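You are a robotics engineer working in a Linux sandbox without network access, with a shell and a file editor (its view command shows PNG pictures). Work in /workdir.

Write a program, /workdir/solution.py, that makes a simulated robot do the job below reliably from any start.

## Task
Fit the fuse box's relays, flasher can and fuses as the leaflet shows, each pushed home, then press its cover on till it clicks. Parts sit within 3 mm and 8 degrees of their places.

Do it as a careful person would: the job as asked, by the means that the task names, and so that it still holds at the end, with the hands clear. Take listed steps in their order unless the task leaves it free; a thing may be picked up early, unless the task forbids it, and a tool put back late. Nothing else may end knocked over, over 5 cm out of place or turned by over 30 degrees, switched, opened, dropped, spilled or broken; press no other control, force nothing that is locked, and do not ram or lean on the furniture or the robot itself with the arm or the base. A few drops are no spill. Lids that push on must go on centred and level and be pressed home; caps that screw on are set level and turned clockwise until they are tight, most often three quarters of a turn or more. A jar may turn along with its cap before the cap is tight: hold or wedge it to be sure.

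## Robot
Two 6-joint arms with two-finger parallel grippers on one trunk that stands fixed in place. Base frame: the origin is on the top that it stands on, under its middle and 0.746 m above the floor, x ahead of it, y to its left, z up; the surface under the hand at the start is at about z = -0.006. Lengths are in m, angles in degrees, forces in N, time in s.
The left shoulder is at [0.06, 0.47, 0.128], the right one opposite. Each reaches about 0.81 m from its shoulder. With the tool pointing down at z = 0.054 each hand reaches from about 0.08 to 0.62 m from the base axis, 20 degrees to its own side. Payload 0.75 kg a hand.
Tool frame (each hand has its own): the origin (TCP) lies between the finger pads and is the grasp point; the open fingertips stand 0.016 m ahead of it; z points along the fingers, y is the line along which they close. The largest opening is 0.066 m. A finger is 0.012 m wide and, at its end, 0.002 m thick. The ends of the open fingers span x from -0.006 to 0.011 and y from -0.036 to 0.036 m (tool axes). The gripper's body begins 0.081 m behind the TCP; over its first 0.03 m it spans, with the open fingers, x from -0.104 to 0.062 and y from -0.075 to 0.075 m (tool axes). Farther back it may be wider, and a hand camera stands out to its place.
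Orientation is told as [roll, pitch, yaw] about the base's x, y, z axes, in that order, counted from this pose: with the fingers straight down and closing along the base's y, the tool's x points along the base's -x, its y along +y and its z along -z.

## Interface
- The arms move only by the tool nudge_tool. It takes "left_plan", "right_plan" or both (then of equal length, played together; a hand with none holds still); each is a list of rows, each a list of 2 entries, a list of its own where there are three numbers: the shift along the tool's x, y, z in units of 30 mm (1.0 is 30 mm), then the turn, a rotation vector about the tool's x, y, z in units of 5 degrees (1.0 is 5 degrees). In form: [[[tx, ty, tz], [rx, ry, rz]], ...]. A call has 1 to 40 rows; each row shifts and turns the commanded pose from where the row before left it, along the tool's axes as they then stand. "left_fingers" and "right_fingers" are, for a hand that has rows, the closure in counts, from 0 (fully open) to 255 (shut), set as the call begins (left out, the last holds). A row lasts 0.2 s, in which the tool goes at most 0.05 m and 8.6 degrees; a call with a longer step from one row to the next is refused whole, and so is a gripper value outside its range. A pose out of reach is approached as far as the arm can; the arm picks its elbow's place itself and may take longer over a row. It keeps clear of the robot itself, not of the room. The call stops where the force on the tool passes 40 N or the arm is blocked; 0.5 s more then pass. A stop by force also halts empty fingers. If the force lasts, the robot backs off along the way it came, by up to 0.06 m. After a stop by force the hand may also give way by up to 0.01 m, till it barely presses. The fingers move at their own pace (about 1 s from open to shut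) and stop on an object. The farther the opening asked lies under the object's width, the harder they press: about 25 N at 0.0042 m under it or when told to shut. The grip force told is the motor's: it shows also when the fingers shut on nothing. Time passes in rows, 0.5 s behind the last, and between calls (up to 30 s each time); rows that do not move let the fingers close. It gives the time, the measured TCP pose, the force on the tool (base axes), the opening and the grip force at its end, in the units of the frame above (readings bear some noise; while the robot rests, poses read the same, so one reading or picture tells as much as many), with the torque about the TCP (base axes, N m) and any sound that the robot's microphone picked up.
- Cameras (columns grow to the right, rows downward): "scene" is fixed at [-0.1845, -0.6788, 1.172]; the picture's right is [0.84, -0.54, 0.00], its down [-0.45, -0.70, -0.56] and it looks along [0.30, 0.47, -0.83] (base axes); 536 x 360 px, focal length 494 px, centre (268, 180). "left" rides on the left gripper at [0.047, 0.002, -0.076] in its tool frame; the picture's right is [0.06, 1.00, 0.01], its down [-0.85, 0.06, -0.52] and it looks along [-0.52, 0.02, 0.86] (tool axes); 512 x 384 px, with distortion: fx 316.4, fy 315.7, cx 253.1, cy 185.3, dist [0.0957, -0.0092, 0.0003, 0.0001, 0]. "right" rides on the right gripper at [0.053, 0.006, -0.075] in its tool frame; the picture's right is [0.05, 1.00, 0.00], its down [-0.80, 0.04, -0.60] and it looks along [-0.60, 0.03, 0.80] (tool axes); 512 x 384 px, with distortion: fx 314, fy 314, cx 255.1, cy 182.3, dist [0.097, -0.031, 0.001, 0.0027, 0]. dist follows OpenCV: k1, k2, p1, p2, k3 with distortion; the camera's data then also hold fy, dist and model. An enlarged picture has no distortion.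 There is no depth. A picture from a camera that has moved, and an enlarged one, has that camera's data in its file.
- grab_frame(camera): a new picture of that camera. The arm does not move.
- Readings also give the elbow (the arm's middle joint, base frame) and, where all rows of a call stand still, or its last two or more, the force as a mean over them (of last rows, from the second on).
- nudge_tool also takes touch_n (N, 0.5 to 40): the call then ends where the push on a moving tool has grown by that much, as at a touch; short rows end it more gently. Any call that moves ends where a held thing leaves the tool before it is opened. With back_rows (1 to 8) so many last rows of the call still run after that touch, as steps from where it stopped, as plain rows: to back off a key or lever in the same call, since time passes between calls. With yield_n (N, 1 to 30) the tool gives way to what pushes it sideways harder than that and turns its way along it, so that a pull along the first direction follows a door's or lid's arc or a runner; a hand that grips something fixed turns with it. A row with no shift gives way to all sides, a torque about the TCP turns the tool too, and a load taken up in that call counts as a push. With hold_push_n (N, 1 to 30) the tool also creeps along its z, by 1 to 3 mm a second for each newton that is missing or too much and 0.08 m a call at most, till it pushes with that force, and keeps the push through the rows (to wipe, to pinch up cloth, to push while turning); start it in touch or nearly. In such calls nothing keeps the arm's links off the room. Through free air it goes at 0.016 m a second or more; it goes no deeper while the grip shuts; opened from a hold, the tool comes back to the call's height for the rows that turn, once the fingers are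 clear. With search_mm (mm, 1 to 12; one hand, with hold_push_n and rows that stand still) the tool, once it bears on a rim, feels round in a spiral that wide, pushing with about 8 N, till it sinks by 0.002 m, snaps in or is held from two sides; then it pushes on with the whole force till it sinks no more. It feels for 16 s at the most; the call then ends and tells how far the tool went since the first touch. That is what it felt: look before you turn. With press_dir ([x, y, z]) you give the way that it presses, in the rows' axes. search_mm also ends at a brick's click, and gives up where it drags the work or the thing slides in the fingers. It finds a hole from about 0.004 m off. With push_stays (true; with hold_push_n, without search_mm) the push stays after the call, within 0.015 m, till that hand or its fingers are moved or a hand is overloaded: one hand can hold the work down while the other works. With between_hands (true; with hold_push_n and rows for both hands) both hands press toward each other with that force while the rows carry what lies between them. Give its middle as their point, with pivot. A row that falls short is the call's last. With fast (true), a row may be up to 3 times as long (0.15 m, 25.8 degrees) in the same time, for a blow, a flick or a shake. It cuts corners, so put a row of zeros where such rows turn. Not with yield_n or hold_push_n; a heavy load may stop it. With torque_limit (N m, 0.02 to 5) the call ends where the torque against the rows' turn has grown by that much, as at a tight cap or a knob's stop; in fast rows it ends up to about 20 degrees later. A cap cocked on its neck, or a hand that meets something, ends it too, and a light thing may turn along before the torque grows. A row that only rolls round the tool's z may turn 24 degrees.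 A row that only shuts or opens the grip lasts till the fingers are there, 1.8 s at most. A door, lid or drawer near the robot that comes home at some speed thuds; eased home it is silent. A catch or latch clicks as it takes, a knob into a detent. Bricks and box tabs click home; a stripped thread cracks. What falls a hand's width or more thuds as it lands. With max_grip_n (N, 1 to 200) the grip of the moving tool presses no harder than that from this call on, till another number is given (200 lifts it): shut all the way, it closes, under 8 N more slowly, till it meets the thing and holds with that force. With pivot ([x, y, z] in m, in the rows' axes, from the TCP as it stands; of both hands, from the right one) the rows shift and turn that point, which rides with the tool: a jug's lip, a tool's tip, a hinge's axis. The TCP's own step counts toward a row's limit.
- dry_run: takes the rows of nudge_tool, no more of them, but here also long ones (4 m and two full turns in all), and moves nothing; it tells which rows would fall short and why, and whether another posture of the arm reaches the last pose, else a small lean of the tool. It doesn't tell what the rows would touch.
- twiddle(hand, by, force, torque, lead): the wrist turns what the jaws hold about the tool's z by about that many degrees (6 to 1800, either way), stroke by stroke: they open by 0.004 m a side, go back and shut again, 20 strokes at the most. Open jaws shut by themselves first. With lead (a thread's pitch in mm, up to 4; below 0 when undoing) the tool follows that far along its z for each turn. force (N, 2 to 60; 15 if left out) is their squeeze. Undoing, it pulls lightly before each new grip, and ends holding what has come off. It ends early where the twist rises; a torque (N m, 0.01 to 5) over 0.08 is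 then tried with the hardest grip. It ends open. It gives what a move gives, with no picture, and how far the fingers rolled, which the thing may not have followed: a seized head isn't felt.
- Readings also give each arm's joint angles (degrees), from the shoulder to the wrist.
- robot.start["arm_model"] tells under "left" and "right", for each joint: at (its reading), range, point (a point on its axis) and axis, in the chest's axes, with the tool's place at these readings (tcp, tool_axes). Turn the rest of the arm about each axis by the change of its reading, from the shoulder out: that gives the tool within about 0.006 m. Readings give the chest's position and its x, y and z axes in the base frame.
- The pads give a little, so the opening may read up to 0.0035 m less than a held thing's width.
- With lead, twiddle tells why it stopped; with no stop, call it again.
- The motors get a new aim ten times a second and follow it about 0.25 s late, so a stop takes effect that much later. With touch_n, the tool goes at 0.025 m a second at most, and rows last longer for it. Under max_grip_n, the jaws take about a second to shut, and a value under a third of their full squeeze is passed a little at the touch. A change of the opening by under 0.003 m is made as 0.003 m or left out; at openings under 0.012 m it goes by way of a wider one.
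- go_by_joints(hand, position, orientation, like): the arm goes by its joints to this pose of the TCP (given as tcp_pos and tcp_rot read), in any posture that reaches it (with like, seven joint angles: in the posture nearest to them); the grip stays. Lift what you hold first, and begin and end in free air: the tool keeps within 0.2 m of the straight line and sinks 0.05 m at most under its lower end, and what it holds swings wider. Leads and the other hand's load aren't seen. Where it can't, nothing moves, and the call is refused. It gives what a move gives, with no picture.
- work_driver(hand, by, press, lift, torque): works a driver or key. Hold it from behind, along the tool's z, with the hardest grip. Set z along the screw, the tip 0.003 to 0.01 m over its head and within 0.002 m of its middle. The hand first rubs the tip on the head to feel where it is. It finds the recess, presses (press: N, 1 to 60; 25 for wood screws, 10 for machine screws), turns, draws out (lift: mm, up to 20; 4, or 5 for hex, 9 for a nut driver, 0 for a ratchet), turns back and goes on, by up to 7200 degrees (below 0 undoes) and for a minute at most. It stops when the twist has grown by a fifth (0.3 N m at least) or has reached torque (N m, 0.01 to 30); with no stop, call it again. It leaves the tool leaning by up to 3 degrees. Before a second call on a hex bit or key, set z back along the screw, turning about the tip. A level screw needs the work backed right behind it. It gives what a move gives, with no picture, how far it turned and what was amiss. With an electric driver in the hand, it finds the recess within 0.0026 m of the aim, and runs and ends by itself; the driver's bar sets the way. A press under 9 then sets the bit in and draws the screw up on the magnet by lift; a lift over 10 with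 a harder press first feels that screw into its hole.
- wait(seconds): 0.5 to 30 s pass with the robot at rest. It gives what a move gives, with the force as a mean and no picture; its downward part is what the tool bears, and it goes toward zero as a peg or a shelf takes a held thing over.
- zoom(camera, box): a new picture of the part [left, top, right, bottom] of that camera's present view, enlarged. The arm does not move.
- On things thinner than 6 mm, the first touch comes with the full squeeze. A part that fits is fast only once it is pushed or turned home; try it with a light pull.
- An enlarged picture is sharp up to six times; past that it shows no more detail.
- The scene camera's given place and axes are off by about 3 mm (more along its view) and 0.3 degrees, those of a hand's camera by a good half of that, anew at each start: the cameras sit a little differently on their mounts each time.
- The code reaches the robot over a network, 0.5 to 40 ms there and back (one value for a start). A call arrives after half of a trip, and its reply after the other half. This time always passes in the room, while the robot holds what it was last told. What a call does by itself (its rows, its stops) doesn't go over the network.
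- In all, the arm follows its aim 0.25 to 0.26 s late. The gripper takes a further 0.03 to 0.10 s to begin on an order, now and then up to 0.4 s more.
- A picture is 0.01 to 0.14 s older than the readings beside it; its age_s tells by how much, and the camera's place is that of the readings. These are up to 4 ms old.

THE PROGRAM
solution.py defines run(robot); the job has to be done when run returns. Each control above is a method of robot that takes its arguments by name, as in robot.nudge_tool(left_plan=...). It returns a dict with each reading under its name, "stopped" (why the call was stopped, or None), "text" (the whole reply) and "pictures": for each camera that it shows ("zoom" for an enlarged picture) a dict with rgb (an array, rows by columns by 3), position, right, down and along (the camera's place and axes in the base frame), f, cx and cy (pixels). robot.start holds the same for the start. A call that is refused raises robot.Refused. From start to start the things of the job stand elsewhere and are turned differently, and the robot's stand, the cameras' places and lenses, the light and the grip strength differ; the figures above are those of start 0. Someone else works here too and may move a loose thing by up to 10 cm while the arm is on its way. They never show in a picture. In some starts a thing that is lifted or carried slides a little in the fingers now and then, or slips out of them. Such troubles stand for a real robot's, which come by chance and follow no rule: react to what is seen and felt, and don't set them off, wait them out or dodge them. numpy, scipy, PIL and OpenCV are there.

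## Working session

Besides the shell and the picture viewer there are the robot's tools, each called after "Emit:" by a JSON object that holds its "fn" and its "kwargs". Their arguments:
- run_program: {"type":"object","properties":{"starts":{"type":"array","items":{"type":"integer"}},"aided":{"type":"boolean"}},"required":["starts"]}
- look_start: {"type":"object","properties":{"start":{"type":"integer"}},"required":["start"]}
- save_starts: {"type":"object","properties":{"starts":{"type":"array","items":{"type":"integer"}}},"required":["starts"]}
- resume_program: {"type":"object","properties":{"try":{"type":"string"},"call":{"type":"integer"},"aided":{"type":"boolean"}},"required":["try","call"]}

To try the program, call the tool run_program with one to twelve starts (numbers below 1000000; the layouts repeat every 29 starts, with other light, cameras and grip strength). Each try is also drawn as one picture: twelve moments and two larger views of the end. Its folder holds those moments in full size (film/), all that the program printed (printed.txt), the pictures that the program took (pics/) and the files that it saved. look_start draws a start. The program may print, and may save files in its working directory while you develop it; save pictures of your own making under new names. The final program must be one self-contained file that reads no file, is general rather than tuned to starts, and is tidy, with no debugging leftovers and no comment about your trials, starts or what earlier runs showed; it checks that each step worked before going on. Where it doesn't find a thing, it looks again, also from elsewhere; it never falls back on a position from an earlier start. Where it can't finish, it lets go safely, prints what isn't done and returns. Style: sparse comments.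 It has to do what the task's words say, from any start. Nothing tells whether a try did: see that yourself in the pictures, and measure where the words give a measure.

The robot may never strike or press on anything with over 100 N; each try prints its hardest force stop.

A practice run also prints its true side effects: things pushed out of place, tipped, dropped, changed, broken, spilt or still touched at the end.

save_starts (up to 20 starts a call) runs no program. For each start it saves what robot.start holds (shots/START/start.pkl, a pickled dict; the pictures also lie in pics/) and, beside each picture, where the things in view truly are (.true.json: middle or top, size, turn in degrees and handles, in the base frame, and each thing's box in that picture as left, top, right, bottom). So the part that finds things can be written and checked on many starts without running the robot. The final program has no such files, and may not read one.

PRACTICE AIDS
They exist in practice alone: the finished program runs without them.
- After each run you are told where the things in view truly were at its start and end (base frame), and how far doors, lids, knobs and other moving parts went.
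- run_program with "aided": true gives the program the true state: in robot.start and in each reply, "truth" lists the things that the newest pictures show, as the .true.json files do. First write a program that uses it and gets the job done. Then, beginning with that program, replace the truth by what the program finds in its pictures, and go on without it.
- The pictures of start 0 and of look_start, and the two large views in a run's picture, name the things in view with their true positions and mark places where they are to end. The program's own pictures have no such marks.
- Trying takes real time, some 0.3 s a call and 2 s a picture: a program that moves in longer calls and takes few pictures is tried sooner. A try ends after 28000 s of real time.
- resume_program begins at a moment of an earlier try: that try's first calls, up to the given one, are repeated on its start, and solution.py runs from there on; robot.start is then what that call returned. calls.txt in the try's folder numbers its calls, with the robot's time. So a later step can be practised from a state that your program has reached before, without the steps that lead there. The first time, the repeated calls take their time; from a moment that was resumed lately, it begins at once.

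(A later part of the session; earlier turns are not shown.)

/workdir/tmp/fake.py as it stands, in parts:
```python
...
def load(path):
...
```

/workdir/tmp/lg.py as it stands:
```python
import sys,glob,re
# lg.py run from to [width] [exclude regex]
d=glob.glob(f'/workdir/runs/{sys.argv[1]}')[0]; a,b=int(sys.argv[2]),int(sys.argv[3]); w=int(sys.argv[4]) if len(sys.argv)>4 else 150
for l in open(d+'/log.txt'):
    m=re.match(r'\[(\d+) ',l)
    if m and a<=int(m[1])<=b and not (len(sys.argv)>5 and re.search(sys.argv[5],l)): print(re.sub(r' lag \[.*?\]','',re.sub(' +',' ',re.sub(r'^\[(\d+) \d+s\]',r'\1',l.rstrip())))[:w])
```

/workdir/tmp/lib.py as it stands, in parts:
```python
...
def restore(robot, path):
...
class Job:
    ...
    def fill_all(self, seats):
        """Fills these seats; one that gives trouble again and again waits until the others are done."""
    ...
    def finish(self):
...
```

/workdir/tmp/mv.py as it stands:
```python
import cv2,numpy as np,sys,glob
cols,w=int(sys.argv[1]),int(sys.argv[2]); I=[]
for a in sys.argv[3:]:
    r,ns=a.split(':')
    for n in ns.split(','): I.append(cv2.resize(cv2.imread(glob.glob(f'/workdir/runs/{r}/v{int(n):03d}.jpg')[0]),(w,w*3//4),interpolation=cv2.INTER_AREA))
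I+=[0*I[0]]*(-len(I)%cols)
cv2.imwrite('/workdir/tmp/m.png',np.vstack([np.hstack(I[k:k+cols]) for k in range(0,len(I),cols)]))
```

```bash
cd /workdir && cat build.py; ls -t src/t*.py | head -5; grep -l "cp" src/t*.py | tail -3; sed -n 22,100p src/dev.py | cut -c1-220 | grep -n "checkpoint\|restore\|resume" ; cat $(ls -t src/t*.py | head -1) | cut -c1-200
```

```text
import sys,glob,re
# build.py [final | extra.py]
arg=sys.argv[1] if len(sys.argv)>1 else ''
parts=[open(f).read() for f in sorted(glob.glob('/workdir/src/[a-z]_*.py'))]
if arg=='final':
    s=''.join(l for l in ''.join(parts).splitlines(True) if '#dbg' not in l).rstrip()+'\n'
else:
    s=parts[0]+open('/workdir/src/dev.py').read()+''.join(parts[1:])
    open('/workdir/tmp/lib.py','w').write(s)
    s+=(open(arg).read() if arg else '')+'\nrun = devrun(run)\n'
open('/workdir/solution.py','w').write(s); compile(s,'solution.py','exec'); print(len(s.splitlines()),'lines')
src/t9.py
src/t8.py
src/t7.py
src/t6.py
src/t5.py
52:def checkpoint(job, seat):
55:    pickle.dump(S, open(f'cp{CALLS[0]}.pkl', 'wb')); log('=== SEAT', seat, job.stock.plan[seat][0], 'checkpoint', CALLS[0])
56:def restore(robot, path):
_push, _insert, _home = Fitter.push, Fitter.insert, Fitter.press_home
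NOW = {}
def insert(self, arm, seat):
    NOW['seat'] = seat; return _insert(self, arm, seat)
def push(self, arm, home, point):
    seat = NOW['seat']
    if arm.load is None or ('p', seat) in NOW: return _push(self, arm, home, point)
    NOW['p', seat] = 1
    start = arm.tool; h0 = deviation(start, home, point)[2]
    arm.press(shift(-Z * 0.001) @ start, 9 if 4 < seat < 14 else 13, point)
    h = deviation(arm.tool, home, point)[2]
    log("NOTE weak push", seat, h * 1000, arm.force, arm.snapped)
    arm.press(arm.tool, 1, point)
    return 0.02 if seat % 2 else 0.0
def press_home(self, arm, part, seat):
    if seat in (0, 8, 14) and ('h', seat) not in NOW:
        NOW['h', seat] = 1; self.box.lost = True
        raise Trouble("test")
    return _home(self, arm, part, seat)
Fitter.push, Fitter.insert, Fitter.press_home = push, insert, press_home
```

```bash
cd /workdir && sed -n 73,100p src/dev.py | cut -c1-250; grep -l "restore" src/t*.py tmp/*.py | head; cat $(grep -l "restore" src/t*.py | tail -1) | cut -c1-200
```

```text
def checkpoint(job, seat):
    S = {n: {k: flat(v, job) for k, v in o.__dict__.items() if k not in ('robot', 'other', 'room', 'arms', 'box', 'lens')} for n, o in members(job).items()}
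    S['lens'] = [{k: (np.broadcast_to(np.uint8(0), v.shape) if k == 'rgb' else v) for k, v in a.lens.items() if k != 'rgb'} for a in job.arms]
    pickle.dump(S, open(f'cp{CALLS[0]}.pkl', 'wb')); log('=== SEAT', seat, job.stock.plan[seat][0], 'checkpoint', CALLS[0])
def restore(robot, path):
    S = pickle.load(open(path, 'rb')); CALLS[0] = int(path.split('cp')[-1][:-4])
    r = dict(robot.wait(seconds=0.5)); r['pictures'] = {s: dict(l, rgb=np.zeros((384, 512, 3), np.uint8)) for s, l in zip(SHOULDER, S['lens'])}; robot.start = r
    job = Job(robot)
    for n, o in members(job).items(): o.__dict__.update({k: unflat(v) for k, v in S[n].items()})
    for a in job.arms: a.read(r)
    return job


tmp/lib.py
```

```bash
cd /workdir && cat > src/t10.py <<'E'
def run(robot):
    job = restore(robot, '/workdir/runs/035_start353/cp222.pkl')
    job.fill_all([1]); job.finish()
E
python build.py src/t10.py
```

```text
2242 lines
```

Emit:
{"fn": "resume_program", "kwargs": {"try": "035_start353", "call": 222, "aided": true}}

```text
start 353: the program ran to its end; ended at 371 s after 52 calls; force stops 0; side effects: none; picture: runs/036_start353/film.png
truly, at the start (base frame, m): fuse box middle [0.257, -0.015, 0.006], turned -89.0 degrees; red fuse middle [0.464, 0.111, -0.005], turned -102.0 degrees; yellow fuse middle [0.386, 0.149, -0.005], turned -101.0 degrees; yellow fuse middle [0.212, 0.278, -0.005], turned -5.0 degrees; green fuse middle [0.489, 0.025, -0.005], turned -80.0 degrees; blue fuse middle [0.333, 0.354, -0.005], turned 89.0 degrees; orange fuse middle [0.259, 0.28, -0.005], turned 112.0 degrees; green fuse middle [0.116, 0.163, -0.005], turned 102.0 degrees; yellow fuse middle [0.451, 0.196, -0.005], turned -74.0 degrees; orange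 fuse middle [0.199, 0.153, -0.005], turned 32.0 degrees; black relay middle [0.418, -0.221, 0.005], turned 135.0 degrees; white relay middle [0.034, -0.27, 0.005], turned -12.0 degrees; black relay middle [0.132, -0.002, 0.005], turned -155.0 degrees; flasher can middle [0.127, -0.128, 0.005], turned 3.0 degrees; black relay middle [0.367, -0.275, 0.005], turned -96.0 degrees; fuse box cover middle [0.394, -0.024, 0.021], turned -88.0 degrees
truly, at the end (base frame, m): fuse box middle [0.256, -0.014, 0.006], turned -89.0 degrees; red fuse middle [0.464, 0.111, -0.005], turned -102.0 degrees; yellow fuse middle [0.386, 0.149, -0.005], turned -101.0 degrees; yellow fuse middle [0.212, 0.278, -0.005], turned -5.0 degrees; green fuse middle [0.489, 0.025, -0.005], turned -80.0 degrees; blue fuse middle [0.333, 0.354, -0.005], turned 89.0 degrees; orange fuse middle [0.259, 0.28, -0.005], turned 112.0 degrees; green fuse middle [0.116, 0.163, -0.005], turned 102.0 degrees; yellow fuse middle [0.451, 0.196, -0.005], turned -74.0 degrees; orange fuse middle [0.199, 0.153, -0.005], turned 32.0 degrees; black relay middle [0.278, 0.062, 0.027], turned -89.0 degrees; white relay middle [-0.026, -0.289, 0.005], turned -10.0 degrees; black relay middle [0.132, -0.002, 0.005], turned -155.0 degrees; flasher can middle [0.127, -0.128, 0.005], turned 3.0 degrees; black relay middle [0.367, -0.275, 0.005], turned -96.0 degrees; fuse box cover middle [0.394, -0.024, 0.021], turned -88.0 degrees
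Setback: operands could not be broadcast together with shapes (1176,) (1479,) (1176,) .
Setback: operands could not be broadcast together with shapes (1176,) (1479,) (1176,) .
Setback: operands could not be broadcast together with shapes (1176,) (1479,) (1176,) .
Setback: operands could not be broadcast together with shapes (1176,) (1479,) (1176,) .
Setback: operands could not be broadcast together with shapes (1176,) (1479,) (1176,) .
Setback: operands could not be broadcast together with shapes (1176,) (1479,) (1176,) .
Setback: operands could not be broadcast together with shapes (1176,) (1479,) (1176,) .
Setback: operands could not be broadcast together with shapes (1176,) (1479,) (1176,) .
Setback: operands could not be broadcast together with shapes (1176,) (1479,) (1176,) .
Setback: operands could not be broadcast together with shapes (1176,) (1479,) (1176,) .
Setback: operands could not be broadcast together with shapes (1176,) (1479,) (1176,) .
Setback: operands could not be broadcast together with shapes (1176,) (1479,) (1176,) .
Not done: seats 2, 3, 4, 5, 6, 7, 8, 9, 10, 11, 12, 13, 14 are empty (1 to 5 take relays and can), and the cover is off.
```

```bash
cd /workdir && sed -i 's/    job.fill_all/    job.stock.bare = np.zeros(len(CELLS), bool)\n    job.fill_all/' src/t10.py && python build.py src/t10.py
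```

```text
2243 lines
```

Emit:
{"fn": "resume_program", "kwargs": {"try": "035_start353", "call": 222, "aided": true}}

```text
start 353: the program ran to its end; ended at 366 s after 44 calls; force stops 0; side effects: none; picture: runs/037_start353/film.png
truly, at the start (base frame, m): fuse box middle [0.257, -0.015, 0.006], turned -89.0 degrees; red fuse middle [0.464, 0.111, -0.005], turned -102.0 degrees; yellow fuse middle [0.386, 0.149, -0.005], turned -101.0 degrees; yellow fuse middle [0.212, 0.278, -0.005], turned -5.0 degrees; green fuse middle [0.489, 0.025, -0.005], turned -80.0 degrees; blue fuse middle [0.333, 0.354, -0.005], turned 89.0 degrees; orange fuse middle [0.259, 0.28, -0.005], turned 112.0 degrees; green fuse middle [0.116, 0.163, -0.005], turned 102.0 degrees; yellow fuse middle [0.451, 0.196, -0.005], turned -74.0 degrees; orange fuse middle [0.199, 0.153, -0.005], turned 32.0 degrees; black relay middle [0.418, -0.221, 0.005], turned 135.0 degrees; white relay middle [0.034, -0.27, 0.005], turned -12.0 degrees; black relay middle [0.132, -0.002, 0.005], turned -155.0 degrees; flasher can middle [0.127, -0.128, 0.005], turned 3.0 degrees; black relay middle [0.367, -0.275, 0.005], turned -96.0 degrees; fuse box cover middle [0.394, -0.024, 0.021], turned -88.0 degrees
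truly, at the end (base frame, m): fuse box middle [0.257, -0.015, 0.006], turned -89.0 degrees; red fuse middle [0.464, 0.111, -0.005], turned -102.0 degrees; yellow fuse middle [0.386, 0.149, -0.005], turned -101.0 degrees; yellow fuse middle [0.212, 0.278, -0.005], turned -5.0 degrees; green fuse middle [0.489, 0.025, -0.005], turned -80.0 degrees; blue fuse middle [0.333, 0.354, -0.005], turned 89.0 degrees; orange fuse middle [0.259, 0.28, -0.005], turned 112.0 degrees; green fuse middle [0.116, 0.163, -0.005], turned 102.0 degrees; yellow fuse middle [0.451, 0.196, -0.005], turned -74.0 degrees; orange fuse middle [0.199, 0.153, -0.005], turned 32.0 degrees; black relay middle [0.278, 0.062, 0.027], turned -89.0 degrees; white relay middle [0.279, 0.024, 0.027], turned -89.0 degrees; black relay middle [0.132, -0.002, 0.005], turned -155.0 degrees; flasher can middle [0.127, -0.128, 0.005], turned 3.0 degrees; black relay middle [0.367, -0.275, 0.005], turned -96.0 degrees; fuse box cover middle [0.394, -0.024, 0.021], turned -88.0 degrees
Not done: seats 3, 4, 5, 6, 7, 8, 9, 10, 11, 12, 13, 14 are empty (1 to 5 take relays and can), and the cover is off.
```

```bash
cd /workdir && python build.py && rm -rf runs/00[2-9]_* runs/01?_*/pics runs/02[0-5]_*/pics && du -sh runs
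```

```text
2239 lines
11G	runs
```

Emit:
{"fn": "run_program", "kwargs": {"starts": [354,355,356,357,358,359,360,361,362,363,364,365], "aided": true}}

```text
start 354: the program ran to its end; ended at 885 s after 670 calls; force stops 0; side effects: none; picture: runs/038_start354/film.png
truly, at the start (base frame, m): fuse box middle [0.201, 0.002, 0.01], turned -149.0 degrees; red fuse middle [0.47, 0.133, -0.001], turned -174.0 degrees; yellow fuse middle [0.496, 0.056, -0.001], turned -44.0 degrees; yellow fuse middle [0.068, 0.138, -0.001], turned -81.0 degrees; green fuse middle [0.278, 0.26, -0.001], turned -108.0 degrees; blue fuse middle [0.41, 0.125, -0.001], turned 116.0 degrees; orange fuse middle [0.386, 0.256, -0.001], turned -59.0 degrees; green fuse middle [0.493, -0.097, -0.001], turned 50.0 degrees; yellow fuse middle [0.182, 0.183, -0.001], turned 48.0 degrees; orange fuse middle [0.466, 0.261, -0.001], turned -116.0 degrees; black relay middle [0.464, -0.172, 0.009], turned 18.0 degrees; white relay middle [0.103, -0.139, 0.009], turned 32.0 degrees; black relay middle [0.012, -0.13, 0.009], turned -35.0 degrees; flasher can middle [0.293, -0.323, 0.009], turned 173.0 degrees; black relay middle [0.377, -0.187, 0.009], turned -166.0 degrees; fuse box cover middle [0.39, -0.055, 0.025], turned -95.0 degrees
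truly, at the end (base frame, m): fuse box middle [0.202, 0.003, 0.01], turned -148.0 degrees; red fuse middle [0.257, 0.063, 0.028], turned 32.0 degrees; yellow fuse middle [0.14, -0.01, 0.028], turned -148.0 degrees; yellow fuse middle [0.24, 0.053, 0.028], turned 32.0 degrees; green fuse middle [0.157, 0.0, 0.028], turned -148.0 degrees; blue fuse middle [0.19, 0.022, 0.028], turned -148.0 degrees; orange fuse middle [0.124, -0.02, 0.028], turned -148.0 degrees; green fuse middle [0.207, 0.032, 0.028], turned -148.0 degrees; yellow fuse middle [0.224, 0.042, 0.029], turned -148.0 degrees; orange fuse middle [0.174, 0.011, 0.028], turned -148.0 degrees; black relay middle [0.277, 0.023, 0.031], turned -148.0 degrees; white relay middle [0.246, 0.003, 0.03], turned -148.0 degrees; black relay middle [0.15, -0.056, 0.031], turned -148.0 degrees; flasher can middle [0.182, -0.037, 0.033], turned -148.0 degrees; black relay middle [0.214, -0.016, 0.031], turned -148.0 degrees; fuse box cover middle [0.202, 0.003, 0.044], turned 32.0 degrees
Setback: the fuse slid in the fingers.
Setback: the fuse isn't where it lay.
Done: all parts are pushed home and the cover has clicked on.

start 355: the program ran to its end; ended at 1094 s after 796 calls; force stops 0; side effects: none; picture: runs/038_start355/film.png
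truly, at the start (base frame, m): 
truly, at the end (base frame, m): fuse box middle [0.257, -0.104, 0.008], turned -86.0 degrees; red fuse middle [0.23, -0.026, 0.027], turned -86.0 degrees; yellow fuse middle [0.239, -0.165, 0.027], turned 94.0 degrees; yellow fuse middle [0.232, -0.066, 0.027], turned -86.0 degrees; green fuse middle [0.233, -0.086, 0.027], turned 94.0 degrees; blue fuse middle [0.235, -0.106, 0.027], turned -86.0 degrees; orange fuse middle [0.236, -0.125, 0.027], turned -86.0 degrees; green fuse middle [0.237, -0.145, 0.027], turned 94.0 degrees; yellow fuse middle [0.231, -0.046, 0.027], turned 94.0 degrees; orange fuse middle [0.24, -0.185, 0.027], turned 94.0 degrees; black relay middle [0.28, -0.103, 0.03], turned 94.0 degrees; white relay middle [0.277, -0.065, 0.029], turned 94.0 degrees; black relay middle [0.275, -0.027, 0.029], turned -86.0 degrees; flasher can middle [0.282, -0.141, 0.031], turned 94.0 degrees; black relay middle [0.285, -0.178, 0.029], turned 94.0 degrees; fuse box cover middle [0.257, -0.104, 0.042], turned 94.0 degrees
Setback: the fuse isn't where it lay.
Done: all parts are pushed home and the cover has clicked on.

start 356: the program ran to its end; ended at 897 s after 683 calls; force stops 0; side effects: none; picture: runs/038_start356/film.png
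truly, at the start (base frame, m): fuse box middle [0.251, 0.018, 0.013], turned -102.0 degrees; red fuse middle [0.29, 0.321, 0.002], turned 167.0 degrees; yellow fuse middle [0.467, 0.073, 0.002], turned 175.0 degrees; yellow fuse middle [0.231, 0.284, 0.002], turned -104.0 degrees; green fuse middle [0.132, 0.045, 0.002], turned -122.0 degrees; blue fuse middle [0.069, 0.169, 0.002], turned 76.0 degrees; orange fuse middle [0.489, 0.248, 0.002], turned 18.0 degrees; green fuse middle [0.351, 0.306, 0.002], turned 9.0 degrees; yellow fuse middle [0.459, -0.056, 0.002], turned 42.0 degrees; orange fuse middle [0.408, 0.257, 0.002], turned 33.0 degrees; black relay middle [0.093, -0.141, 0.012], turned -138.0 degrees; white relay middle [0.021, -0.181, 0.012], turned 30.0 degrees; black relay middle [0.141, -0.04, 0.012], turned 90.0 degrees; flasher can middle [0.206, -0.308, 0.012], turned 86.0 degrees; black relay middle [0.404, -0.15, 0.012], turned 148.0 degrees; fuse box cover middle [0.371, -0.001, 0.029], turned -103.0 degrees
truly, at the end (base frame, m): fuse box middle [0.25, 0.018, 0.013], turned -102.0 degrees; yellow fuse middle [0.236, 0.063, 0.032], turned -102.0 degrees; yellow fuse middle [0.215, -0.037, 0.033], turned 78.0 degrees; green fuse middle [0.22, -0.017, 0.032], turned 78.0 degrees; blue fuse middle [0.228, 0.023, 0.032], turned -102.0 degrees; orange fuse middle [0.211, -0.058, 0.032], turned 78.0 degrees; green fuse middle [0.232, 0.043, 0.033], turned -102.0 degrees; orange fuse middle [0.223, 0.003, 0.032], turned 78.0 degrees; black relay middle [0.274, 0.013, 0.035], turned -102.0 degrees; white relay middle [0.282, 0.052, 0.035], turned -102.0 degrees; black relay middle [0.258, -0.064, 0.035], turned 78.0 degrees; flasher can middle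 [0.266, -0.025, 0.037], turned -102.0 degrees; fuse box cover middle [0.25, 0.018, 0.049], turned 78.0 degrees; routing fork middle [0.378, 0.46, 0.036], turned -100.0 degrees; fuse block middle [0.303, 0.203, 0.008], turned -101.0 degrees; relay block middle [0.221, -0.199, 0.008], turned -101.0 degrees
Setback: the relay isn't where it lay.
Done: all parts are pushed home and the cover has clicked on.

start 357: the program ran to its end; ended at 909 s after 658 calls; force stops 0; side effects: none; picture: runs/038_start357/film.png
truly, at the start (base frame, m): fuse box middle [0.25, -0.016, 0.01], turned -82.0 degrees; red fuse middle [0.055, 0.094, -0.001], turned 22.0 degrees; yellow fuse middle [0.386, 0.181, -0.001], turned 119.0 degrees; yellow fuse middle [0.451, -0.003, -0.001], turned -148.0 degrees; green fuse middle [0.16, -0.044, -0.001], turned -46.0 degrees; orange fuse middle [0.144, 0.087, -0.001], turned -36.0 degrees; green fuse middle [0.442, 0.089, -0.001], turned -1.0 degrees; yellow fuse middle [0.385, 0.233, -0.001], turned 63.0 degrees; orange fuse middle [0.384, 0.295, -0.001], turned 73.0 degrees; black relay middle [0.379, -0.27, 0.009], turned -47.0 degrees; white relay middle [0.284, -0.336, 0.009], turned 166.0 degrees; black relay middle [0.478, -0.091, 0.009], turned -123.0 degrees; flasher can middle [0.204, -0.294, 0.009], turned -34.0 degrees; black relay middle [0.138, -0.241, 0.009], turned -46.0 degrees; fuse box cover middle [0.363, 0.014, 0.025], turned -81.0 degrees; relay block middle [0.295, -0.199, 0.005], turned -80.0 degrees
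truly, at the end (base frame, m): fuse box middle [0.248, -0.015, 0.01], turned -80.0 degrees; red fuse middle [0.214, 0.059, 0.029], turned -80.0 degrees; yellow fuse middle [0.238, -0.077, 0.029], turned -80.0 degrees; yellow fuse middle [0.216, 0.04, 0.029], turned 100.0 degrees; green fuse middle [0.224, 0.001, 0.029], turned -80.0 degrees; blue fuse middle [0.227, -0.019, 0.028], turned 100.0 degrees; orange fuse middle [0.24, -0.097, 0.028], turned -80.0 degrees; green fuse middle [0.234, -0.058, 0.029], turned -80.0 degrees; yellow fuse middle [0.22, 0.02, 0.028], turned -80.0 degrees; orange fuse middle [0.23, -0.038, 0.028], turned -80.0 degrees; black relay middle [0.258, 0.063, 0.031], turned 100.0 degrees; white relay middle [0.264, 0.026, 0.031], turned -80.0 degrees; black relay middle [0.271, -0.011, 0.031], turned -80.0 degrees; flasher can middle [0.277, -0.048, 0.033], turned 100.0 degrees; black relay middle [0.284, -0.085, 0.031], turned 100.0 degrees; fuse box cover middle [0.248, -0.015, 0.044], turned 100.0 degrees
Setback: the relay isn't where it lay.
Done: all parts are pushed home and the cover has clicked on.

start 358: the program ran to its end; ended at 997 s after 709 calls; force stops 0; side effects: none; picture: runs/038_start358/film.png
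truly, at the start (base frame, m): fuse box middle [0.301, -0.145, 0.008], turned -75.0 degrees; red fuse middle [0.171, -0.057, -0.002], turned 17.0 degrees; yellow fuse middle [0.403, 0.129, -0.002], turned 139.0 degrees; yellow fuse middle [0.26, 0.002, -0.002], turned 67.0 degrees; green fuse middle [0.416, 0.197, -0.002], turned 41.0 degrees; blue fuse middle [0.149, 0.099, -0.002], turned 49.0 degrees; orange fuse middle [0.4, 0.037, -0.002], turned -53.0 degrees; green fuse middle [0.191, 0.178, -0.002], turned -178.0 degrees; yellow fuse middle [0.117, -0.136, -0.002], turned -177.0 degrees; orange fuse middle [0.239, 0.232, -0.002], turned 139.0 degrees; black relay middle [0.176, -0.117, 0.007], turned 154.0 degrees; black relay middle [0.358, -0.43, 0.007], turned -116.0 degrees; flasher can middle [0.505, -0.141, 0.008], turned 137.0 degrees; black relay middle [0.488, -0.332, 0.007], turned 68.0 degrees; fuse box cover middle [0.414, -0.102, 0.023], turned -81.0 degrees; fuse block middle [0.273, 0.083, 0.004], turned -81.0 degrees
truly, at the end (base frame, m): fuse box middle [0.302, -0.144, 0.008], turned -75.0 degrees; yellow fuse middle [0.27, -0.112, 0.027], turned -75.0 degrees; green fuse middle [0.291, -0.188, 0.027], turned -75.0 degrees; blue fuse middle [0.281, -0.15, 0.027], turned -75.0 degrees; orange fuse middle [0.286, -0.169, 0.027], turned -75.0 degrees; green fuse middle [0.276, -0.131, 0.027], turned -75.0 degrees; yellow fuse middle [0.296, -0.206, 0.027], turned -75.0 degrees; orange fuse middle [0.301, -0.225, 0.027], turned -75.0 degrees; black relay middle [0.305, -0.066, 0.029], turned 105.0 degrees; white relay middle [0.315, -0.102, 0.029], turned 105.0 degrees; black relay middle [0.343, -0.21, 0.029], turned 105.0 degrees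; flasher can middle [0.334, -0.174, 0.032], turned 105.0 degrees; black relay middle [0.324, -0.138, 0.029], turned 105.0 degrees; fuse box cover middle [0.302, -0.144, 0.042], turned 105.0 degrees; corner post middle [0.271, 0.366, 0.031], turned -95.0 degrees; green connector holder middle [0.266, 0.313, 0.022], turned -5.0 degrees
Done: all parts are pushed home and the cover has clicked on.

start 359: the program ran to its end; ended at 1201 s after 878 calls; force stops 0; side effects: none; picture: runs/038_start359/film.png
truly, at the start (base frame, m): fuse box middle [0.231, -0.014, 0.012], turned -100.0 degrees; red fuse middle [0.11, 0.158, 0.001], turned 80.0 degrees; yellow fuse middle [0.389, 0.022, 0.001], turned -101.0 degrees; yellow fuse middle [0.272, 0.301, 0.001], turned -70.0 degrees; green fuse middle [0.153, 0.227, 0.001], turned 25.0 degrees; blue fuse middle [0.322, -0.051, 0.001], turned 14.0 degrees; orange fuse middle [0.112, -0.045, 0.001], turned 70.0 degrees; green fuse middle [0.335, 0.019, 0.001], turned 2.0 degrees; yellow fuse middle [0.466, 0.06, 0.001], turned 92.0 degrees; orange fuse middle [0.442, 0.227, 0.001], turned -170.0 degrees; black relay middle [0.053, -0.168, 0.011], turned -125.0 degrees; white relay middle [0.365, -0.303, 0.011], turned 49.0 degrees; black relay middle [0.202, -0.37, 0.011], turned -114.0 degrees; flasher can middle [0.147, -0.34, 0.011], turned -87.0 degrees; black relay middle [0.153, 0.08, 0.011], turned 118.0 degrees; fuse box cover middle [0.398, -0.134, 0.027], turned -107.0 degrees
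truly, at the end (base frame, m): fuse box middle [0.233, -0.006, 0.012], turned -111.0 degrees; red fuse middle [0.241, 0.079, 0.031], turned 69.0 degrees; yellow fuse middle [0.234, 0.06, 0.031], turned 69.0 degrees; yellow fuse middle [0.227, 0.041, 0.031], turned -111.0 degrees; green fuse middle [0.219, 0.022, 0.031], turned -111.0 degrees; blue fuse middle [0.212, 0.002, 0.031], turned 69.0 degrees; orange fuse middle [0.204, -0.016, 0.031], turned 69.0 degrees; green fuse middle [0.196, -0.036, 0.031], turned -111.0 degrees; yellow fuse middle [0.189, -0.055, 0.031], turned -111.0 degrees; orange fuse middle [0.181, -0.074, 0.031], turned -111.0 degrees; black relay middle [0.255, -0.015, 0.034], turned -111.0 degrees; white relay middle [0.27, 0.022, 0.033], turned -111.0 degrees; black relay middle [0.227, -0.088, 0.033], turned 69.0 degrees; flasher can middle [0.24, -0.051, 0.036], turned -111.0 degrees; black relay middle [0.284, 0.058, 0.033], turned -111.0 degrees; fuse box cover middle [0.233, -0.006, 0.047], turned -111.0 degrees
Setback: the can doesn't go into its place.
Done: all parts are pushed home and the cover has clicked on.

start 360: the program ran to its end; ended at 921 s after 658 calls; force stops 0; side effects: none; picture: runs/038_start360/film.png
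truly, at the start (base frame, m): fuse box middle [0.272, -0.035, 0.012], turned 85.0 degrees; red fuse middle [0.175, -0.069, 0.002], turned 34.0 degrees; yellow fuse middle [0.425, 0.309, 0.002], turned 83.0 degrees; yellow fuse middle [0.119, 0.049, 0.002], turned 134.0 degrees; green fuse middle [0.359, 0.271, 0.002], turned 168.0 degrees; blue fuse middle [0.288, 0.098, 0.002], turned -9.0 degrees; orange fuse middle [0.49, 0.09, 0.002], turned -106.0 degrees; green fuse middle [0.188, 0.094, 0.002], turned -12.0 degrees; yellow fuse middle [0.415, 0.101, 0.002], turned 133.0 degrees; orange fuse middle [0.13, 0.279, 0.002], turned 158.0 degrees; black relay middle [0.419, -0.181, 0.011], turned 180.0 degrees; white relay middle [0.476, -0.159, 0.011], turned 127.0 degrees; black relay middle [0.122, -0.129, 0.011], turned -88.0 degrees; flasher can middle [0.48, -0.046, 0.012], turned -88.0 degrees; black relay middle [0.155, -0.349, 0.011], turned -125.0 degrees; fuse box cover middle [0.388, -0.044, 0.027], turned -97.0 degrees
truly, at the end (base frame, m): fuse box middle [0.271, -0.039, 0.012], turned 85.0 degrees; red fuse middle [0.285, -0.119, 0.031], turned 85.0 degrees; yellow fuse middle [0.287, -0.1, 0.031], turned 85.0 degrees; yellow fuse middle [0.297, 0.018, 0.031], turned 85.0 degrees; green fuse middle [0.291, -0.061, 0.031], turned 85.0 degrees; blue fuse middle [0.292, -0.041, 0.031], turned 85.0 degrees; orange fuse middle [0.294, -0.022, 0.031], turned 85.0 degrees; green fuse middle [0.295, -0.002, 0.031], turned 85.0 degrees; yellow fuse middle [0.289, -0.08, 0.031], turned 85.0 degrees; orange fuse middle [0.299, 0.037, 0.031], turned -95.0 degrees; black relay middle [0.254, 0.037, 0.033], turned -95.0 degrees; white relay middle [0.245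, -0.075, 0.033], turned 85.0 degrees; black relay middle [0.248, -0.038, 0.033], turned -95.0 degrees; flasher can middle [0.251, 0.0, 0.035], turned -95.0 degrees; black relay middle [0.242, -0.112, 0.033], turned -95.0 degrees; fuse box cover middle [0.271, -0.039, 0.046], turned -95.0 degrees
Setback: the fuse slid in the fingers.
Done: all parts are pushed home and the cover has clicked on.

start 361: the program ran to its end; ended at 916 s after 679 calls; force stops 1, the hardest at 48 N; side effects: none; picture: runs/038_start361/film.png
truly, at the start (base frame, m): fuse box middle [0.201, 0.026, 0.01], turned -25.0 degrees; red fuse middle [0.052, 0.13, 0.0], turned -66.0 degrees; yellow fuse middle [0.448, 0.23, 0.0], turned -146.0 degrees; yellow fuse middle [0.126, 0.188, 0.0], turned 77.0 degrees; green fuse middle [0.193, 0.195, 0.0], turned -156.0 degrees; blue fuse middle [0.491, 0.139, 0.0], turned -121.0 degrees; orange fuse middle [0.447, 0.158, 0.0], turned 37.0 degrees; green fuse middle [0.35, 0.339, 0.0], turned 8.0 degrees; yellow fuse middle [0.112, 0.262, 0.0], turned -45.0 degrees; orange fuse middle [0.178, 0.319, 0.0], turned 22.0 degrees; black relay middle [0.185, -0.098, 0.01], turned 27.0 degrees; white relay middle [0.356, -0.243, 0.01], turned -39.0 degrees; black relay middle [0.04, -0.162, 0.01], turned 28.0 degrees; flasher can middle [0.347, -0.154, 0.01], turned -16.0 degrees; black relay middle [0.213, -0.343, 0.01], turned -61.0 degrees; fuse box cover middle [0.389, -0.01, 0.026], turned -95.0 degrees
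truly, at the end (base frame, m): fuse box middle [0.201, 0.022, 0.01], turned -25.0 degrees; red fuse middle [0.116, 0.036, 0.031], turned -25.0 degrees; yellow fuse middle [0.247, -0.024, 0.03], turned 155.0 degrees; green fuse middle [0.172, 0.01, 0.03], turned 155.0 degrees; blue fuse middle [0.191, 0.001, 0.03], turned 155.0 degrees; orange fuse middle [0.21, -0.007, 0.03], turned 155.0 degrees; green fuse middle [0.228, -0.016, 0.03], turned 155.0 degrees; yellow fuse middle [0.135, 0.027, 0.03], turned 155.0 degrees; orange fuse middle [0.266, -0.033, 0.03], turned 155.0 degrees; black relay middle [0.211, 0.045, 0.032], turned -25.0 degrees; white relay middle [0.175, 0.061, 0.032], turned -25.0 degrees; black relay middle [0.14, 0.078, 0.032], turned -25.0 degrees; flasher can middle [0.247, 0.029, 0.035], turned -25.0 degrees; black relay middle [0.283, 0.012, 0.033], turned -25.0 degrees; fuse box cover middle [0.201, 0.022, 0.046], turned 155.0 degrees; routing fork middle [0.402, 0.437, 0.031], turned -108.0 degrees
Setback: the fuse slid in the fingers.
Setback: the fuse slid in the fingers.
Setback: stopped in row 1 (left hand): the force on the tool passed its limit at 48 N (the readings are from after the stop).
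Setback: the fuse slid in the fingers.
Done: all parts are pushed home and the cover has clicked on.

start 362: the program ran to its end; ended at 930 s after 674 calls; force stops 0; side effects: none; picture: runs/038_start362/film.png
truly, at the start (base frame, m): fuse box middle [0.292, -0.022, 0.013], turned -93.0 degrees; red fuse middle [0.42, 0.243, 0.002], turned -58.0 degrees; yellow fuse middle [0.131, -0.035, 0.002], turned 23.0 degrees; yellow fuse middle [0.523, 0.002, 0.002], turned 141.0 degrees; green fuse middle [0.284, 0.285, 0.002], turned -103.0 degrees; blue fuse middle [0.571, 0.061, 0.002], turned 59.0 degrees; orange fuse middle [0.14, 0.177, 0.002], turned -118.0 degrees; green fuse middle [0.124, 0.038, 0.002], turned -157.0 degrees; yellow fuse middle [0.476, 0.177, 0.002], turned -114.0 degrees; orange fuse middle [0.177, 0.27, 0.002], turned -163.0 degrees; black relay middle [0.345, -0.359, 0.012], turned 138.0 degrees; black relay middle [0.174, -0.16, 0.012], turned 89.0 degrees; flasher can middle [0.476, -0.154, 0.012], turned 76.0 degrees; black relay middle [0.465, -0.238, 0.012], turned 60.0 degrees; fuse box cover middle [0.42, -0.046, 0.028], turned -103.0 degrees; fuse block middle [0.338, 0.171, 0.008], turned -110.0 degrees
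truly, at the end (base frame, m): fuse box middle [0.292, -0.022, 0.013], turned -92.0 degrees; red fuse middle [0.273, 0.057, 0.031], turned -92.0 degrees; yellow fuse middle [0.273, 0.037, 0.031], turned 88.0 degrees; yellow fuse middle [0.268, -0.081, 0.031], turned -92.0 degrees; green fuse middle [0.272, -0.002, 0.031], turned 88.0 degrees; blue fuse middle [0.27, -0.022, 0.031], turned 88.0 degrees; orange fuse middle [0.27, -0.041, 0.031], turned 88.0 degrees; green fuse middle [0.269, -0.061, 0.031], turned 88.0 degrees; yellow fuse middle [0.272, 0.018, 0.031], turned -92.0 degrees; orange fuse middle [0.267, -0.1, 0.032], turned 88.0 degrees; black relay middle [0.316, -0.023, 0.034], turned 88.0 degrees; white relay middle [0.316, 0.014, 0.033], turned -92.0 degrees; black relay middle [0.312, -0.098, 0.034], turned 88.0 degrees; flasher can middle [0.314, -0.061, 0.036], turned 88.0 degrees; black relay middle [0.318, 0.052, 0.034], turned 88.0 degrees; fuse box cover middle [0.292, -0.022, 0.047], turned -92.0 degrees
Setback: stopped in row 4 (left hand): the held thing left the tool.
Done: all parts are pushed home and the cover has clicked on.

start 363: the program ran to its end; ended at 1026 s after 774 calls; force stops 0; side effects: none; picture: runs/038_start363/film.png
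truly, at the start (base frame, m): fuse box middle [0.245, -0.028, 0.012], turned -87.0 degrees; red fuse middle [0.376, 0.079, 0.002], turned -152.0 degrees; yellow fuse middle [0.244, 0.264, 0.002], turned 134.0 degrees; yellow fuse middle [0.485, 0.188, 0.002], turned 51.0 degrees; green fuse middle [0.412, 0.146, 0.002], turned -52.0 degrees; blue fuse middle [0.076, 0.0, 0.002], turned 105.0 degrees; orange fuse middle [0.404, 0.228, 0.002], turned -62.0 degrees; green fuse middle [0.108, 0.144, 0.002], turned -157.0 degrees; yellow fuse middle [0.216, 0.319, 0.002], turned 45.0 degrees; orange fuse middle [0.449, 0.072, 0.002], turned -67.0 degrees; black relay middle [0.419, -0.273, 0.011], turned -73.0 degrees; white relay middle [0.114, -0.277, 0.011], turned -23.0 degrees; black relay middle [0.063, -0.096, 0.011], turned -92.0 degrees; flasher can middle [0.133, -0.066, 0.012], turned -98.0 degrees; black relay middle [0.272, -0.388, 0.011], turned -160.0 degrees; fuse box cover middle [0.373, -0.076, 0.028], turned -91.0 degrees
truly, at the end (base frame, m): fuse box middle [0.244, -0.032, 0.012], turned -86.0 degrees; red fuse middle [0.218, 0.048, 0.031], turned -86.0 degrees; yellow fuse middle [0.22, 0.007, 0.032], turned -86.0 degrees; yellow fuse middle [0.219, 0.027, 0.031], turned -86.0 degrees; green fuse middle [0.222, -0.013, 0.032], turned -86.0 degrees; blue fuse middle [0.223, -0.033, 0.032], turned 94.0 degrees; orange fuse middle [0.223, -0.053, 0.032], turned -86.0 degrees; green fuse middle [0.224, -0.073, 0.032], turned -86.0 degrees; yellow fuse middle [0.226, -0.093, 0.031], turned -86.0 degrees; orange fuse middle [0.227, -0.113, 0.032], turned 94.0 degrees; black relay middle [0.269, -0.03, 0.034], turned -86.0 degrees; white relay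 middle [0.267, 0.008, 0.034], turned -86.0 degrees; black relay middle [0.273, -0.107, 0.034], turned 94.0 degrees; flasher can middle [0.271, -0.068, 0.037], turned 94.0 degrees; black relay middle [0.264, 0.046, 0.034], turned -86.0 degrees; fuse box cover middle [0.245, -0.032, 0.048], turned 94.0 degrees
Done: all parts are pushed home and the cover has clicked on.

start 364: the program ran to its end; ended at 976 s after 707 calls; force stops 0; side effects: none; picture: runs/038_start364/film.png
truly, at the start (base frame, m): fuse box middle [0.263, 0.07, 0.011], turned -83.0 degrees; red fuse middle [0.008, 0.181, 0.0], turned 125.0 degrees; yellow fuse middle [0.457, 0.202, 0.0], turned 82.0 degrees; yellow fuse middle [0.266, 0.389, 0.0], turned -129.0 degrees; green fuse middle [0.1, 0.085, 0.0], turned -143.0 degrees; blue fuse middle [0.454, 0.258, 0.0], turned -53.0 degrees; orange fuse middle [0.178, 0.375, 0.0], turned -34.0 degrees; green fuse middle [0.402, 0.41, 0.0], turned -71.0 degrees; yellow fuse middle [0.475, 0.138, 0.0], turned 24.0 degrees; orange fuse middle [0.146, 0.165, 0.0], turned -68.0 degrees; black relay middle [0.042, -0.157, 0.01], turned 61.0 degrees; white relay middle [0.18, -0.092, 0.01], turned -57.0 degrees; black relay middle [0.163, -0.247, 0.01], turned 106.0 degrees; flasher can middle [0.174, -0.169, 0.01], turned 32.0 degrees; black relay middle [0.169, 0.08, 0.01], turned -129.0 degrees; fuse box cover middle [0.384, 0.065, 0.026], turned -83.0 degrees
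truly, at the end (base frame, m): fuse box middle [0.262, 0.068, 0.011], turned -83.0 degrees; red fuse middle [0.23, 0.145, 0.03], turned 97.0 degrees; yellow fuse middle [0.235, 0.105, 0.03], turned 97.0 degrees; yellow fuse middle [0.247, 0.005, 0.03], turned 97.0 degrees; green fuse middle [0.238, 0.085, 0.03], turned -83.0 degrees; blue fuse middle [0.24, 0.065, 0.031], turned -83.0 degrees; orange fuse middle [0.249, -0.015, 0.03], turned -83.0 degrees; green fuse middle [0.245, 0.025, 0.03], turned 97.0 degrees; yellow fuse middle [0.233, 0.125, 0.03], turned 97.0 degrees; orange fuse middle [0.242, 0.045, 0.03], turned 97.0 degrees; black relay middle [0.285, 0.07, 0.032], turned -83.0 degrees; white relay middle [0.281, 0.109, 0.032], turned -83.0 degrees; black relay middle [0.294, -0.006, 0.032], turned -83.0 degrees; flasher can middle [0.29, 0.032, 0.034], turned -83.0 degrees; black relay middle [0.277, 0.147, 0.032], turned -83.0 degrees; fuse box cover middle [0.262, 0.068, 0.046], turned 97.0 degrees
Setback: the fuse slid in the fingers.
Done: all parts are pushed home and the cover has clicked on.

start 365: the program ran to its end; ended at 1310 s after 947 calls; force stops 0; side effects: none; picture: runs/038_start365/film.png
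truly, at the start (base frame, m): fuse box middle [0.282, -0.239, 0.012], turned -158.0 degrees; red fuse middle [0.309, 0.064, 0.001], turned -2.0 degrees; yellow fuse middle [0.445, -0.055, 0.001], turned -175.0 degrees; yellow fuse middle [0.229, 0.012, 0.001], turned 15.0 degrees; green fuse middle [0.116, -0.128, 0.001], turned 3.0 degrees; blue fuse middle [0.034, -0.135, 0.001], turned 95.0 degrees; orange fuse middle [0.378, 0.101, 0.001], turned 172.0 degrees; green fuse middle [0.383, -0.067, 0.001], turned -111.0 degrees; yellow fuse middle [0.212, -0.379, 0.001], turned -176.0 degrees; orange fuse middle [0.075, 0.028, 0.001], turned 127.0 degrees; black relay middle [0.277, -0.374, 0.011], turned 149.0 degrees; white relay middle [0.265, -0.546, 0.011], turned -71.0 degrees; black relay middle [0.507, -0.402, 0.011], turned -159.0 degrees; flasher can middle [0.538, -0.468, 0.012], turned -143.0 degrees; black relay middle [0.365, -0.339, 0.011], turned -162.0 degrees; fuse box cover middle [0.464, -0.245, 0.028], turned 96.0 degrees
truly, at the end (base frame, m): fuse box middle [0.281, -0.239, 0.012], turned -158.0 degrees; red fuse middle [0.35, -0.188, 0.032], turned -158.0 degrees; yellow fuse middle [0.311, -0.203, 0.032], turned -158.0 degrees; yellow fuse middle [0.331, -0.195, 0.032], turned -158.0 degrees; green fuse middle [0.292, -0.211, 0.032], turned -158.0 degrees; blue fuse middle [0.273, -0.219, 0.032], turned -158.0 degrees; orange fuse middle [0.254, -0.226, 0.032], turned -158.0 degrees; green fuse middle [0.234, -0.233, 0.032], turned -158.0 degrees; yellow fuse middle [0.215, -0.241, 0.032], turned -158.0 degrees; orange fuse middle [0.196, -0.249, 0.032], turned -158.0 degrees; black relay middle [0.217, -0.291, 0.034], turned 22.0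 degrees; white relay middle [0.327, -0.248, 0.034], turned 22.0 degrees; black relay middle [0.29, -0.262, 0.034], turned 22.0 degrees; flasher can middle [0.254, -0.276, 0.036], turned 22.0 degrees; black relay middle [0.363, -0.232, 0.034], turned 22.0 degrees; fuse box cover middle [0.281, -0.239, 0.048], turned -158.0 degrees
Setback: the relay isn't where it lay.
Done: all parts are pushed home and the cover has clicked on.
```

```bash
cd /workdir; grep STOPPED runs/038_start361/log.txt | cut -c1-60,190-330; n=$(grep "STOPPED" runs/038_start361/log.txt | head -1 | sed 's/\[\([0-9]*\) .*/\1/'); python tmp/lg.py 038_start361 $((n-9)) $((n+15)) 150 'foam\|crowding\|SETBACK\|STOPPED' | head -14; echo; n=$(grep "SETBACK" runs/038_start359/log.txt | head -1 | sed 's/\[\([0-9]*\) .*/\1/'); m=$(grep "=== SEAT 3" runs/038_start359/log.txt | head -1 | sed 's/\[\([0-9]*\) .*/\1/'); python tmp/lg.py 038_start359 $m $((n+22)) 130 'foam\|crowding\|trim\|lowered\| low ' | awk 'NR<=30 || /SETBACK|giver|own|SOUND|SEAT/' | head -62
```

```text
[601 821s] STOPPED left stopped in row 1 (left hand): the fo  1.   6.6] [-46.55 -11.75 149.97  -3.63  45.31 -67.65] [-46.49 -11.58 149.97  -4.16  44.44 -66.7 ]
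592 === SEAT 13 fuse checkpoint 592
592 plan left side 1.5982 0.0 [ 1. -0. 0.] [0. 0. 1.] [182.31 315.77 1. ] {('l', 'head'): (0.0, None), ('r', 'head'): (0.1, None)}
595 v175 595 pre 0.71 0.77 [ 0.6 0.1 -3.6 1.6 -1.2 0.6] -3.2
596 v176 596 foam 0
596 crowding 0.0 0.0
598 v177 598 pre 0.69 0.69 [ 0.8 0.5 -1. 0.7 -0.5 0. ] -0.8
600 in left err [ 0.42 -0.08 1.12 0.23 -0.08 -0.06] F [-1.2 -0.4 12.7] gap 0.0365
601 STOPPED left stopped in row 1 (left hand): the force on the tool passed its limit at 48 N (the readings are from after the stop); the commanded po
601 SETBACK stopped in row 1 (left hand): the force on the tool passed its limit at 48 N (the readings are from after the stop)
605 === SEAT 13 fuse checkpoint 605
605 plan left side 1.8159 0.0 [ 0.98 -0. 0.21] [-0.21 0. 0.98] [183.17 316.14 -0.4 ] {('l', 'head'): (0.0, None), ('r', 'head'): (0.1, None)}
608 v178 608 pre 0.73 0.71 [-2.1 4.3 -3.7 1.3 -0.2 0.6] -4.2
609 v179 609 foam 0
609 crowding 0.0 0.0

369 === SEAT 3 can checkpoint 369
369 plan right side 2.0685 0.0 [0.91 0. 0.42] [-0.42 -0. 0.91] [ 145.3 -336.87 9.85] {('l', 'head'): (0.2, None), ('r', 'head'): (
371 v147 371 pre 0.68 0.69 [ 0.4 1.3 1.1 -0.3 -0.2 -0.3] 1.2
372 v148 372 foam 5428
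372 crowding 0.0 0.0
374 v149 374 pre 0.71 0.88 [-0.1 -0. 1.5 -0.1 0.2 -0.1] 1.4
376 in right err [-0.23 -0.96 -0.41 -0.35 0.04 0.06] F [-0.2 1.6 1.8] gap 0.036
377 grip side 0.0269 0.0275
379 meet head 1.6002 [0.32 0. 0.11] [ 50.39 17.86 105.63 76.51 33.95 75.88] [-45.09 13.07 110.72 -84.94 34. 15.57] 0.0272
382 v150 382 own 0.77 0.77 [-0.2 -0.1 0.2 0.3 0.4 -0. ] [-0.2 -0.1 0.2 0.3 0.4 -0. ]
384 v151 384 taker 0.66 [ 0.1 1.3 -0.9 -0.8 -0.1 0.2]
385 in left err [-0.36 0.49 -0. 0.13 0.38 0.23] F [-2.8 3.8 0.5] gap 0.046
386 grip head 0.0262 0.0275
389 v152 389 giver 0.71 0.68 [ 0.5 -1.2 0.6 -0.6 0.1 0.8]
392 v153 392 own 0.64 0.66 [ 0.6 -0.2 -0.2 0.6 1.2 -0.1] [ 0.6 -0.3 0.8 1.1 4.1 -0.4]
393 v154 393 box 0.72 n212 [-0.1 -1.1 -0.7 0. 0.1 -0.4]
393 v155 393 own 0.68 0.69 [-0.5 -0. -0.1 0.1 -1.4 0. ] [-0.5 -0. -0.2 0.1 -1.6 -0.1]
395 low [0. 0.] left err [-0.58 -0.26 -0.67 0.03 0.15 -0.11] F [ 0.9 -2.4 1.8] gap 0.0262
396 v156 396 box 0.70 n132 [-0.1 0.4 -1. 0.1 0. 0.1]
396 v157 396 own 0.64 0.65 [ 0. 0.1 -0.3 0.1 -0.3 0. ] [-0.3 0.4 1.4 -0.1 3.6 0.4]
396 trim [ 0.76 -0.35 -0.01 0.19] height 4.2835
397 lowered [ 0.24 -0.18 0.05 0.24 -0.23 0.64] [-4.1 8.5 4. ]
398 lowered [ 0.44 -0.69 0.05 0.24 -0.24 0.75] [-0.9 2.3 7.5]
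400 low [0. 0.] left err [-0.56 0.1 -3.73 0.27 0.35 -0.22] F [ 3.8 -10.8 0.6] gap 0.0262
401 v158 401 box 0.71 n134 [ 1. 0.1 -0.5 0. 0. -1.2]
401 v159 401 own 0.68 0.70 [ 0. -0.1 -0.2 0.1 -0.1 -0. ] [-0.1 -0.1 1.4 0.6 4.1 0.4]
402 low [0. 0.] left err [-0.02 -0.16 -0.58 -0.05 -0.02 -0.02] F [ 3.1 -6.2 0.1] gap 0.0262
403 v160 403 box 0.68 n130 [-0.1 0.1 -0.4 0. 0.1 -0. ]
403 v161 403 own 0.63 0.65 [ 0.1 0. -0.1 0.1 0. 0. ] [ 0.2 0. -0.3 0.1 -0. 0.5]
403 trim [-0.01 -0.65 -0. 0.05] height 4.5038
409 v163 409 own 0.69 0.70 [ 0.2 0. 0.2 -0.1 0.1 -0. ] [ 0.1 0.1 0.4 -0.2 0.2 -0.2]
416 v165 416 own 0.64 0.65 [ 0.4 0. 0.1 -0.1 0.7 0. ] [ 0.4 0.1 0.2 -0.2 0.9 0.1]
425 v167 425 own 0.64 0.65 [ 0.1 0.1 0. -0.1 0.3 0. ] [ 0.1 0.2 0.1 -0.3 0.3 0. ]
431 v169 431 own 0.62 0.63 [ 0.1 0.1 0.2 -0.2 0.1 0. ] [ 0. 0.1 0.6 -0.4 0.2 0.1]
438 v171 438 own 0.62 0.66 [-0.2 -0.4 0.3 0.6 -0.3 0. ] [-0.5 -0.5 2.5 1.7 4.1 0.8]
445 v173 445 own 0.68 0.69 [-0.1 -0.1 0.3 0.2 0. -0. ] [-0.2 -0.1 0.6 0.4 0.1 0.3]
450 v175 450 own 0.65 0.67 [-0.1 -0.1 0.1 0.3 -0. -0. ] [-0.4 -0.2 2.1 1.1 4.2 -0.5]
458 v177 458 own 0.64 0.67 [ 0.6 0.1 0.2 -0. 2. 0. ] [ 0.6 0.4 0.5 -0.5 2.6 0.2]
464 v179 464 own 0.58 0.58 [ 0.2 0. -0. -0. 0.5 -0. ] [ 0.3 -0. -0.2 0.1 0.6 -0.9]
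469 SETBACK the can doesn't go into its place
473 === SEAT 3 can checkpoint 473
480 v181 480 giver 0.66 0.77 [ 0.2 -1.1 0.7 0.3 4.6 5. ]
483 v182 483 own 0.66 0.66 [ 0.5 -0.3 0.4 0.8 2. 0.9] [ 0.5 -0.3 0.4 0.8 2. 1.1]
484 v184 484 own 0.65 0.69 [-0.8 -0. 0.2 0.3 -0.9 -0.1] [-1.4 -0.2 -0.1 0.8 -5.2 -0.3]
487 v186 487 own 0.63 0.64 [-0.2 0. 0.2 0.1 -0. -0.1] [-0.3 0.2 0.6 -0.2 0.1 -0.7]
```

```bash
cd /workdir && python tmp/mv.py 3 400 038_start359:152,157,156,181,186,185; cat > tmp/d46.py <<'E'
import glob,pickle,numpy as np
np.set_printoptions(precision=1,suppress=True,linewidth=170)
R=[]
for d in sorted(glob.glob('/workdir/runs/03[023458]_start*')):
    M=pickle.load(open(d+'/data.pkl','rb'))['moves']
    for a,b in zip(M,M[1:]):
        s=b['side']
        if b['tag']=='pick' and b['options'].get(s+'_fingers')==255 and a['side']==s:
            ra,rb=a['reply'],b['reply']
            R.append((b['q'][2],ra[s+'_force'][2],rb[s+'_force'][2],1000*(rb[s+'_tcp_pos'][2]-ra[s+'_tcp_pos'][2]),bool(rb['stopped'])))
R=np.array(R)
for lo,hi in ((0,110),(110,135),(135,146),(146,170)):
    for f0,f1 in ((-9,4),(4,8),(8,30)):
        m=(R[:,0]>lo)&(R[:,0]<=hi)&(R[:,1]>f0)&(R[:,1]<=f1)
        if m.any(): print(lo,hi,f0,f1,m.sum(),'F after',np.percentile(R[m,2],[10,50,90,100]),'rise',np.percentile(R[m,3],[10,50,90]),'stops',R[m,4].sum())
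E
python tmp/d46.py
```

```text
0 110 -9 4 341 F after [ 1.5  3.2  7.3 11.8] rise [-1.3 -0.4  0. ] stops 0.0
0 110 4 8 191 F after [ 4.3  7.4 11.5 16.5] rise [-0.3 -0.1  0.1] stops 0.0
0 110 8 30 82 F after [ 5.4  9.4 13.3 15.7] rise [-0.3  0.   0.2] stops 0.0
110 135 -9 4 141 F after [ 1.1  4.1  7.9 11.3] rise [-1.  -0.4  0. ] stops 0.0
110 135 4 8 61 F after [ 4.1  8.8 14.3 17.3] rise [-0.4 -0.1  0.1] stops 0.0
110 135 8 30 97 F after [ 7.4 12.  16.9 21.7] rise [-0.3 -0.1  0.1] stops 0.0
135 146 -9 4 88 F after [-0.1  3.   7.  12.9] rise [-0.9 -0.4  0.1] stops 0.0
135 146 4 8 14 F after [ 2.6 10.4 13.3 14.6] rise [-0.2 -0.1  0. ] stops 0.0
135 146 8 30 19 F after [10.2 15.1 19.4 20. ] rise [-0.3 -0.1  0.1] stops 0.0
146 170 -9 4 41 F after [-0.1  2.4  6.1 11.4] rise [-0.8 -0.2  0.1] stops 0.0
146 170 4 8 8 F after [ 0.2  3.  16.7 18.6] rise [-0.1 -0.   0.1] stops 0.0
146 170 8 30 10 F after [ 5.9 14.6 20.9 26.3] rise [-0.2 -0.1  0. ] stops 2.0
```

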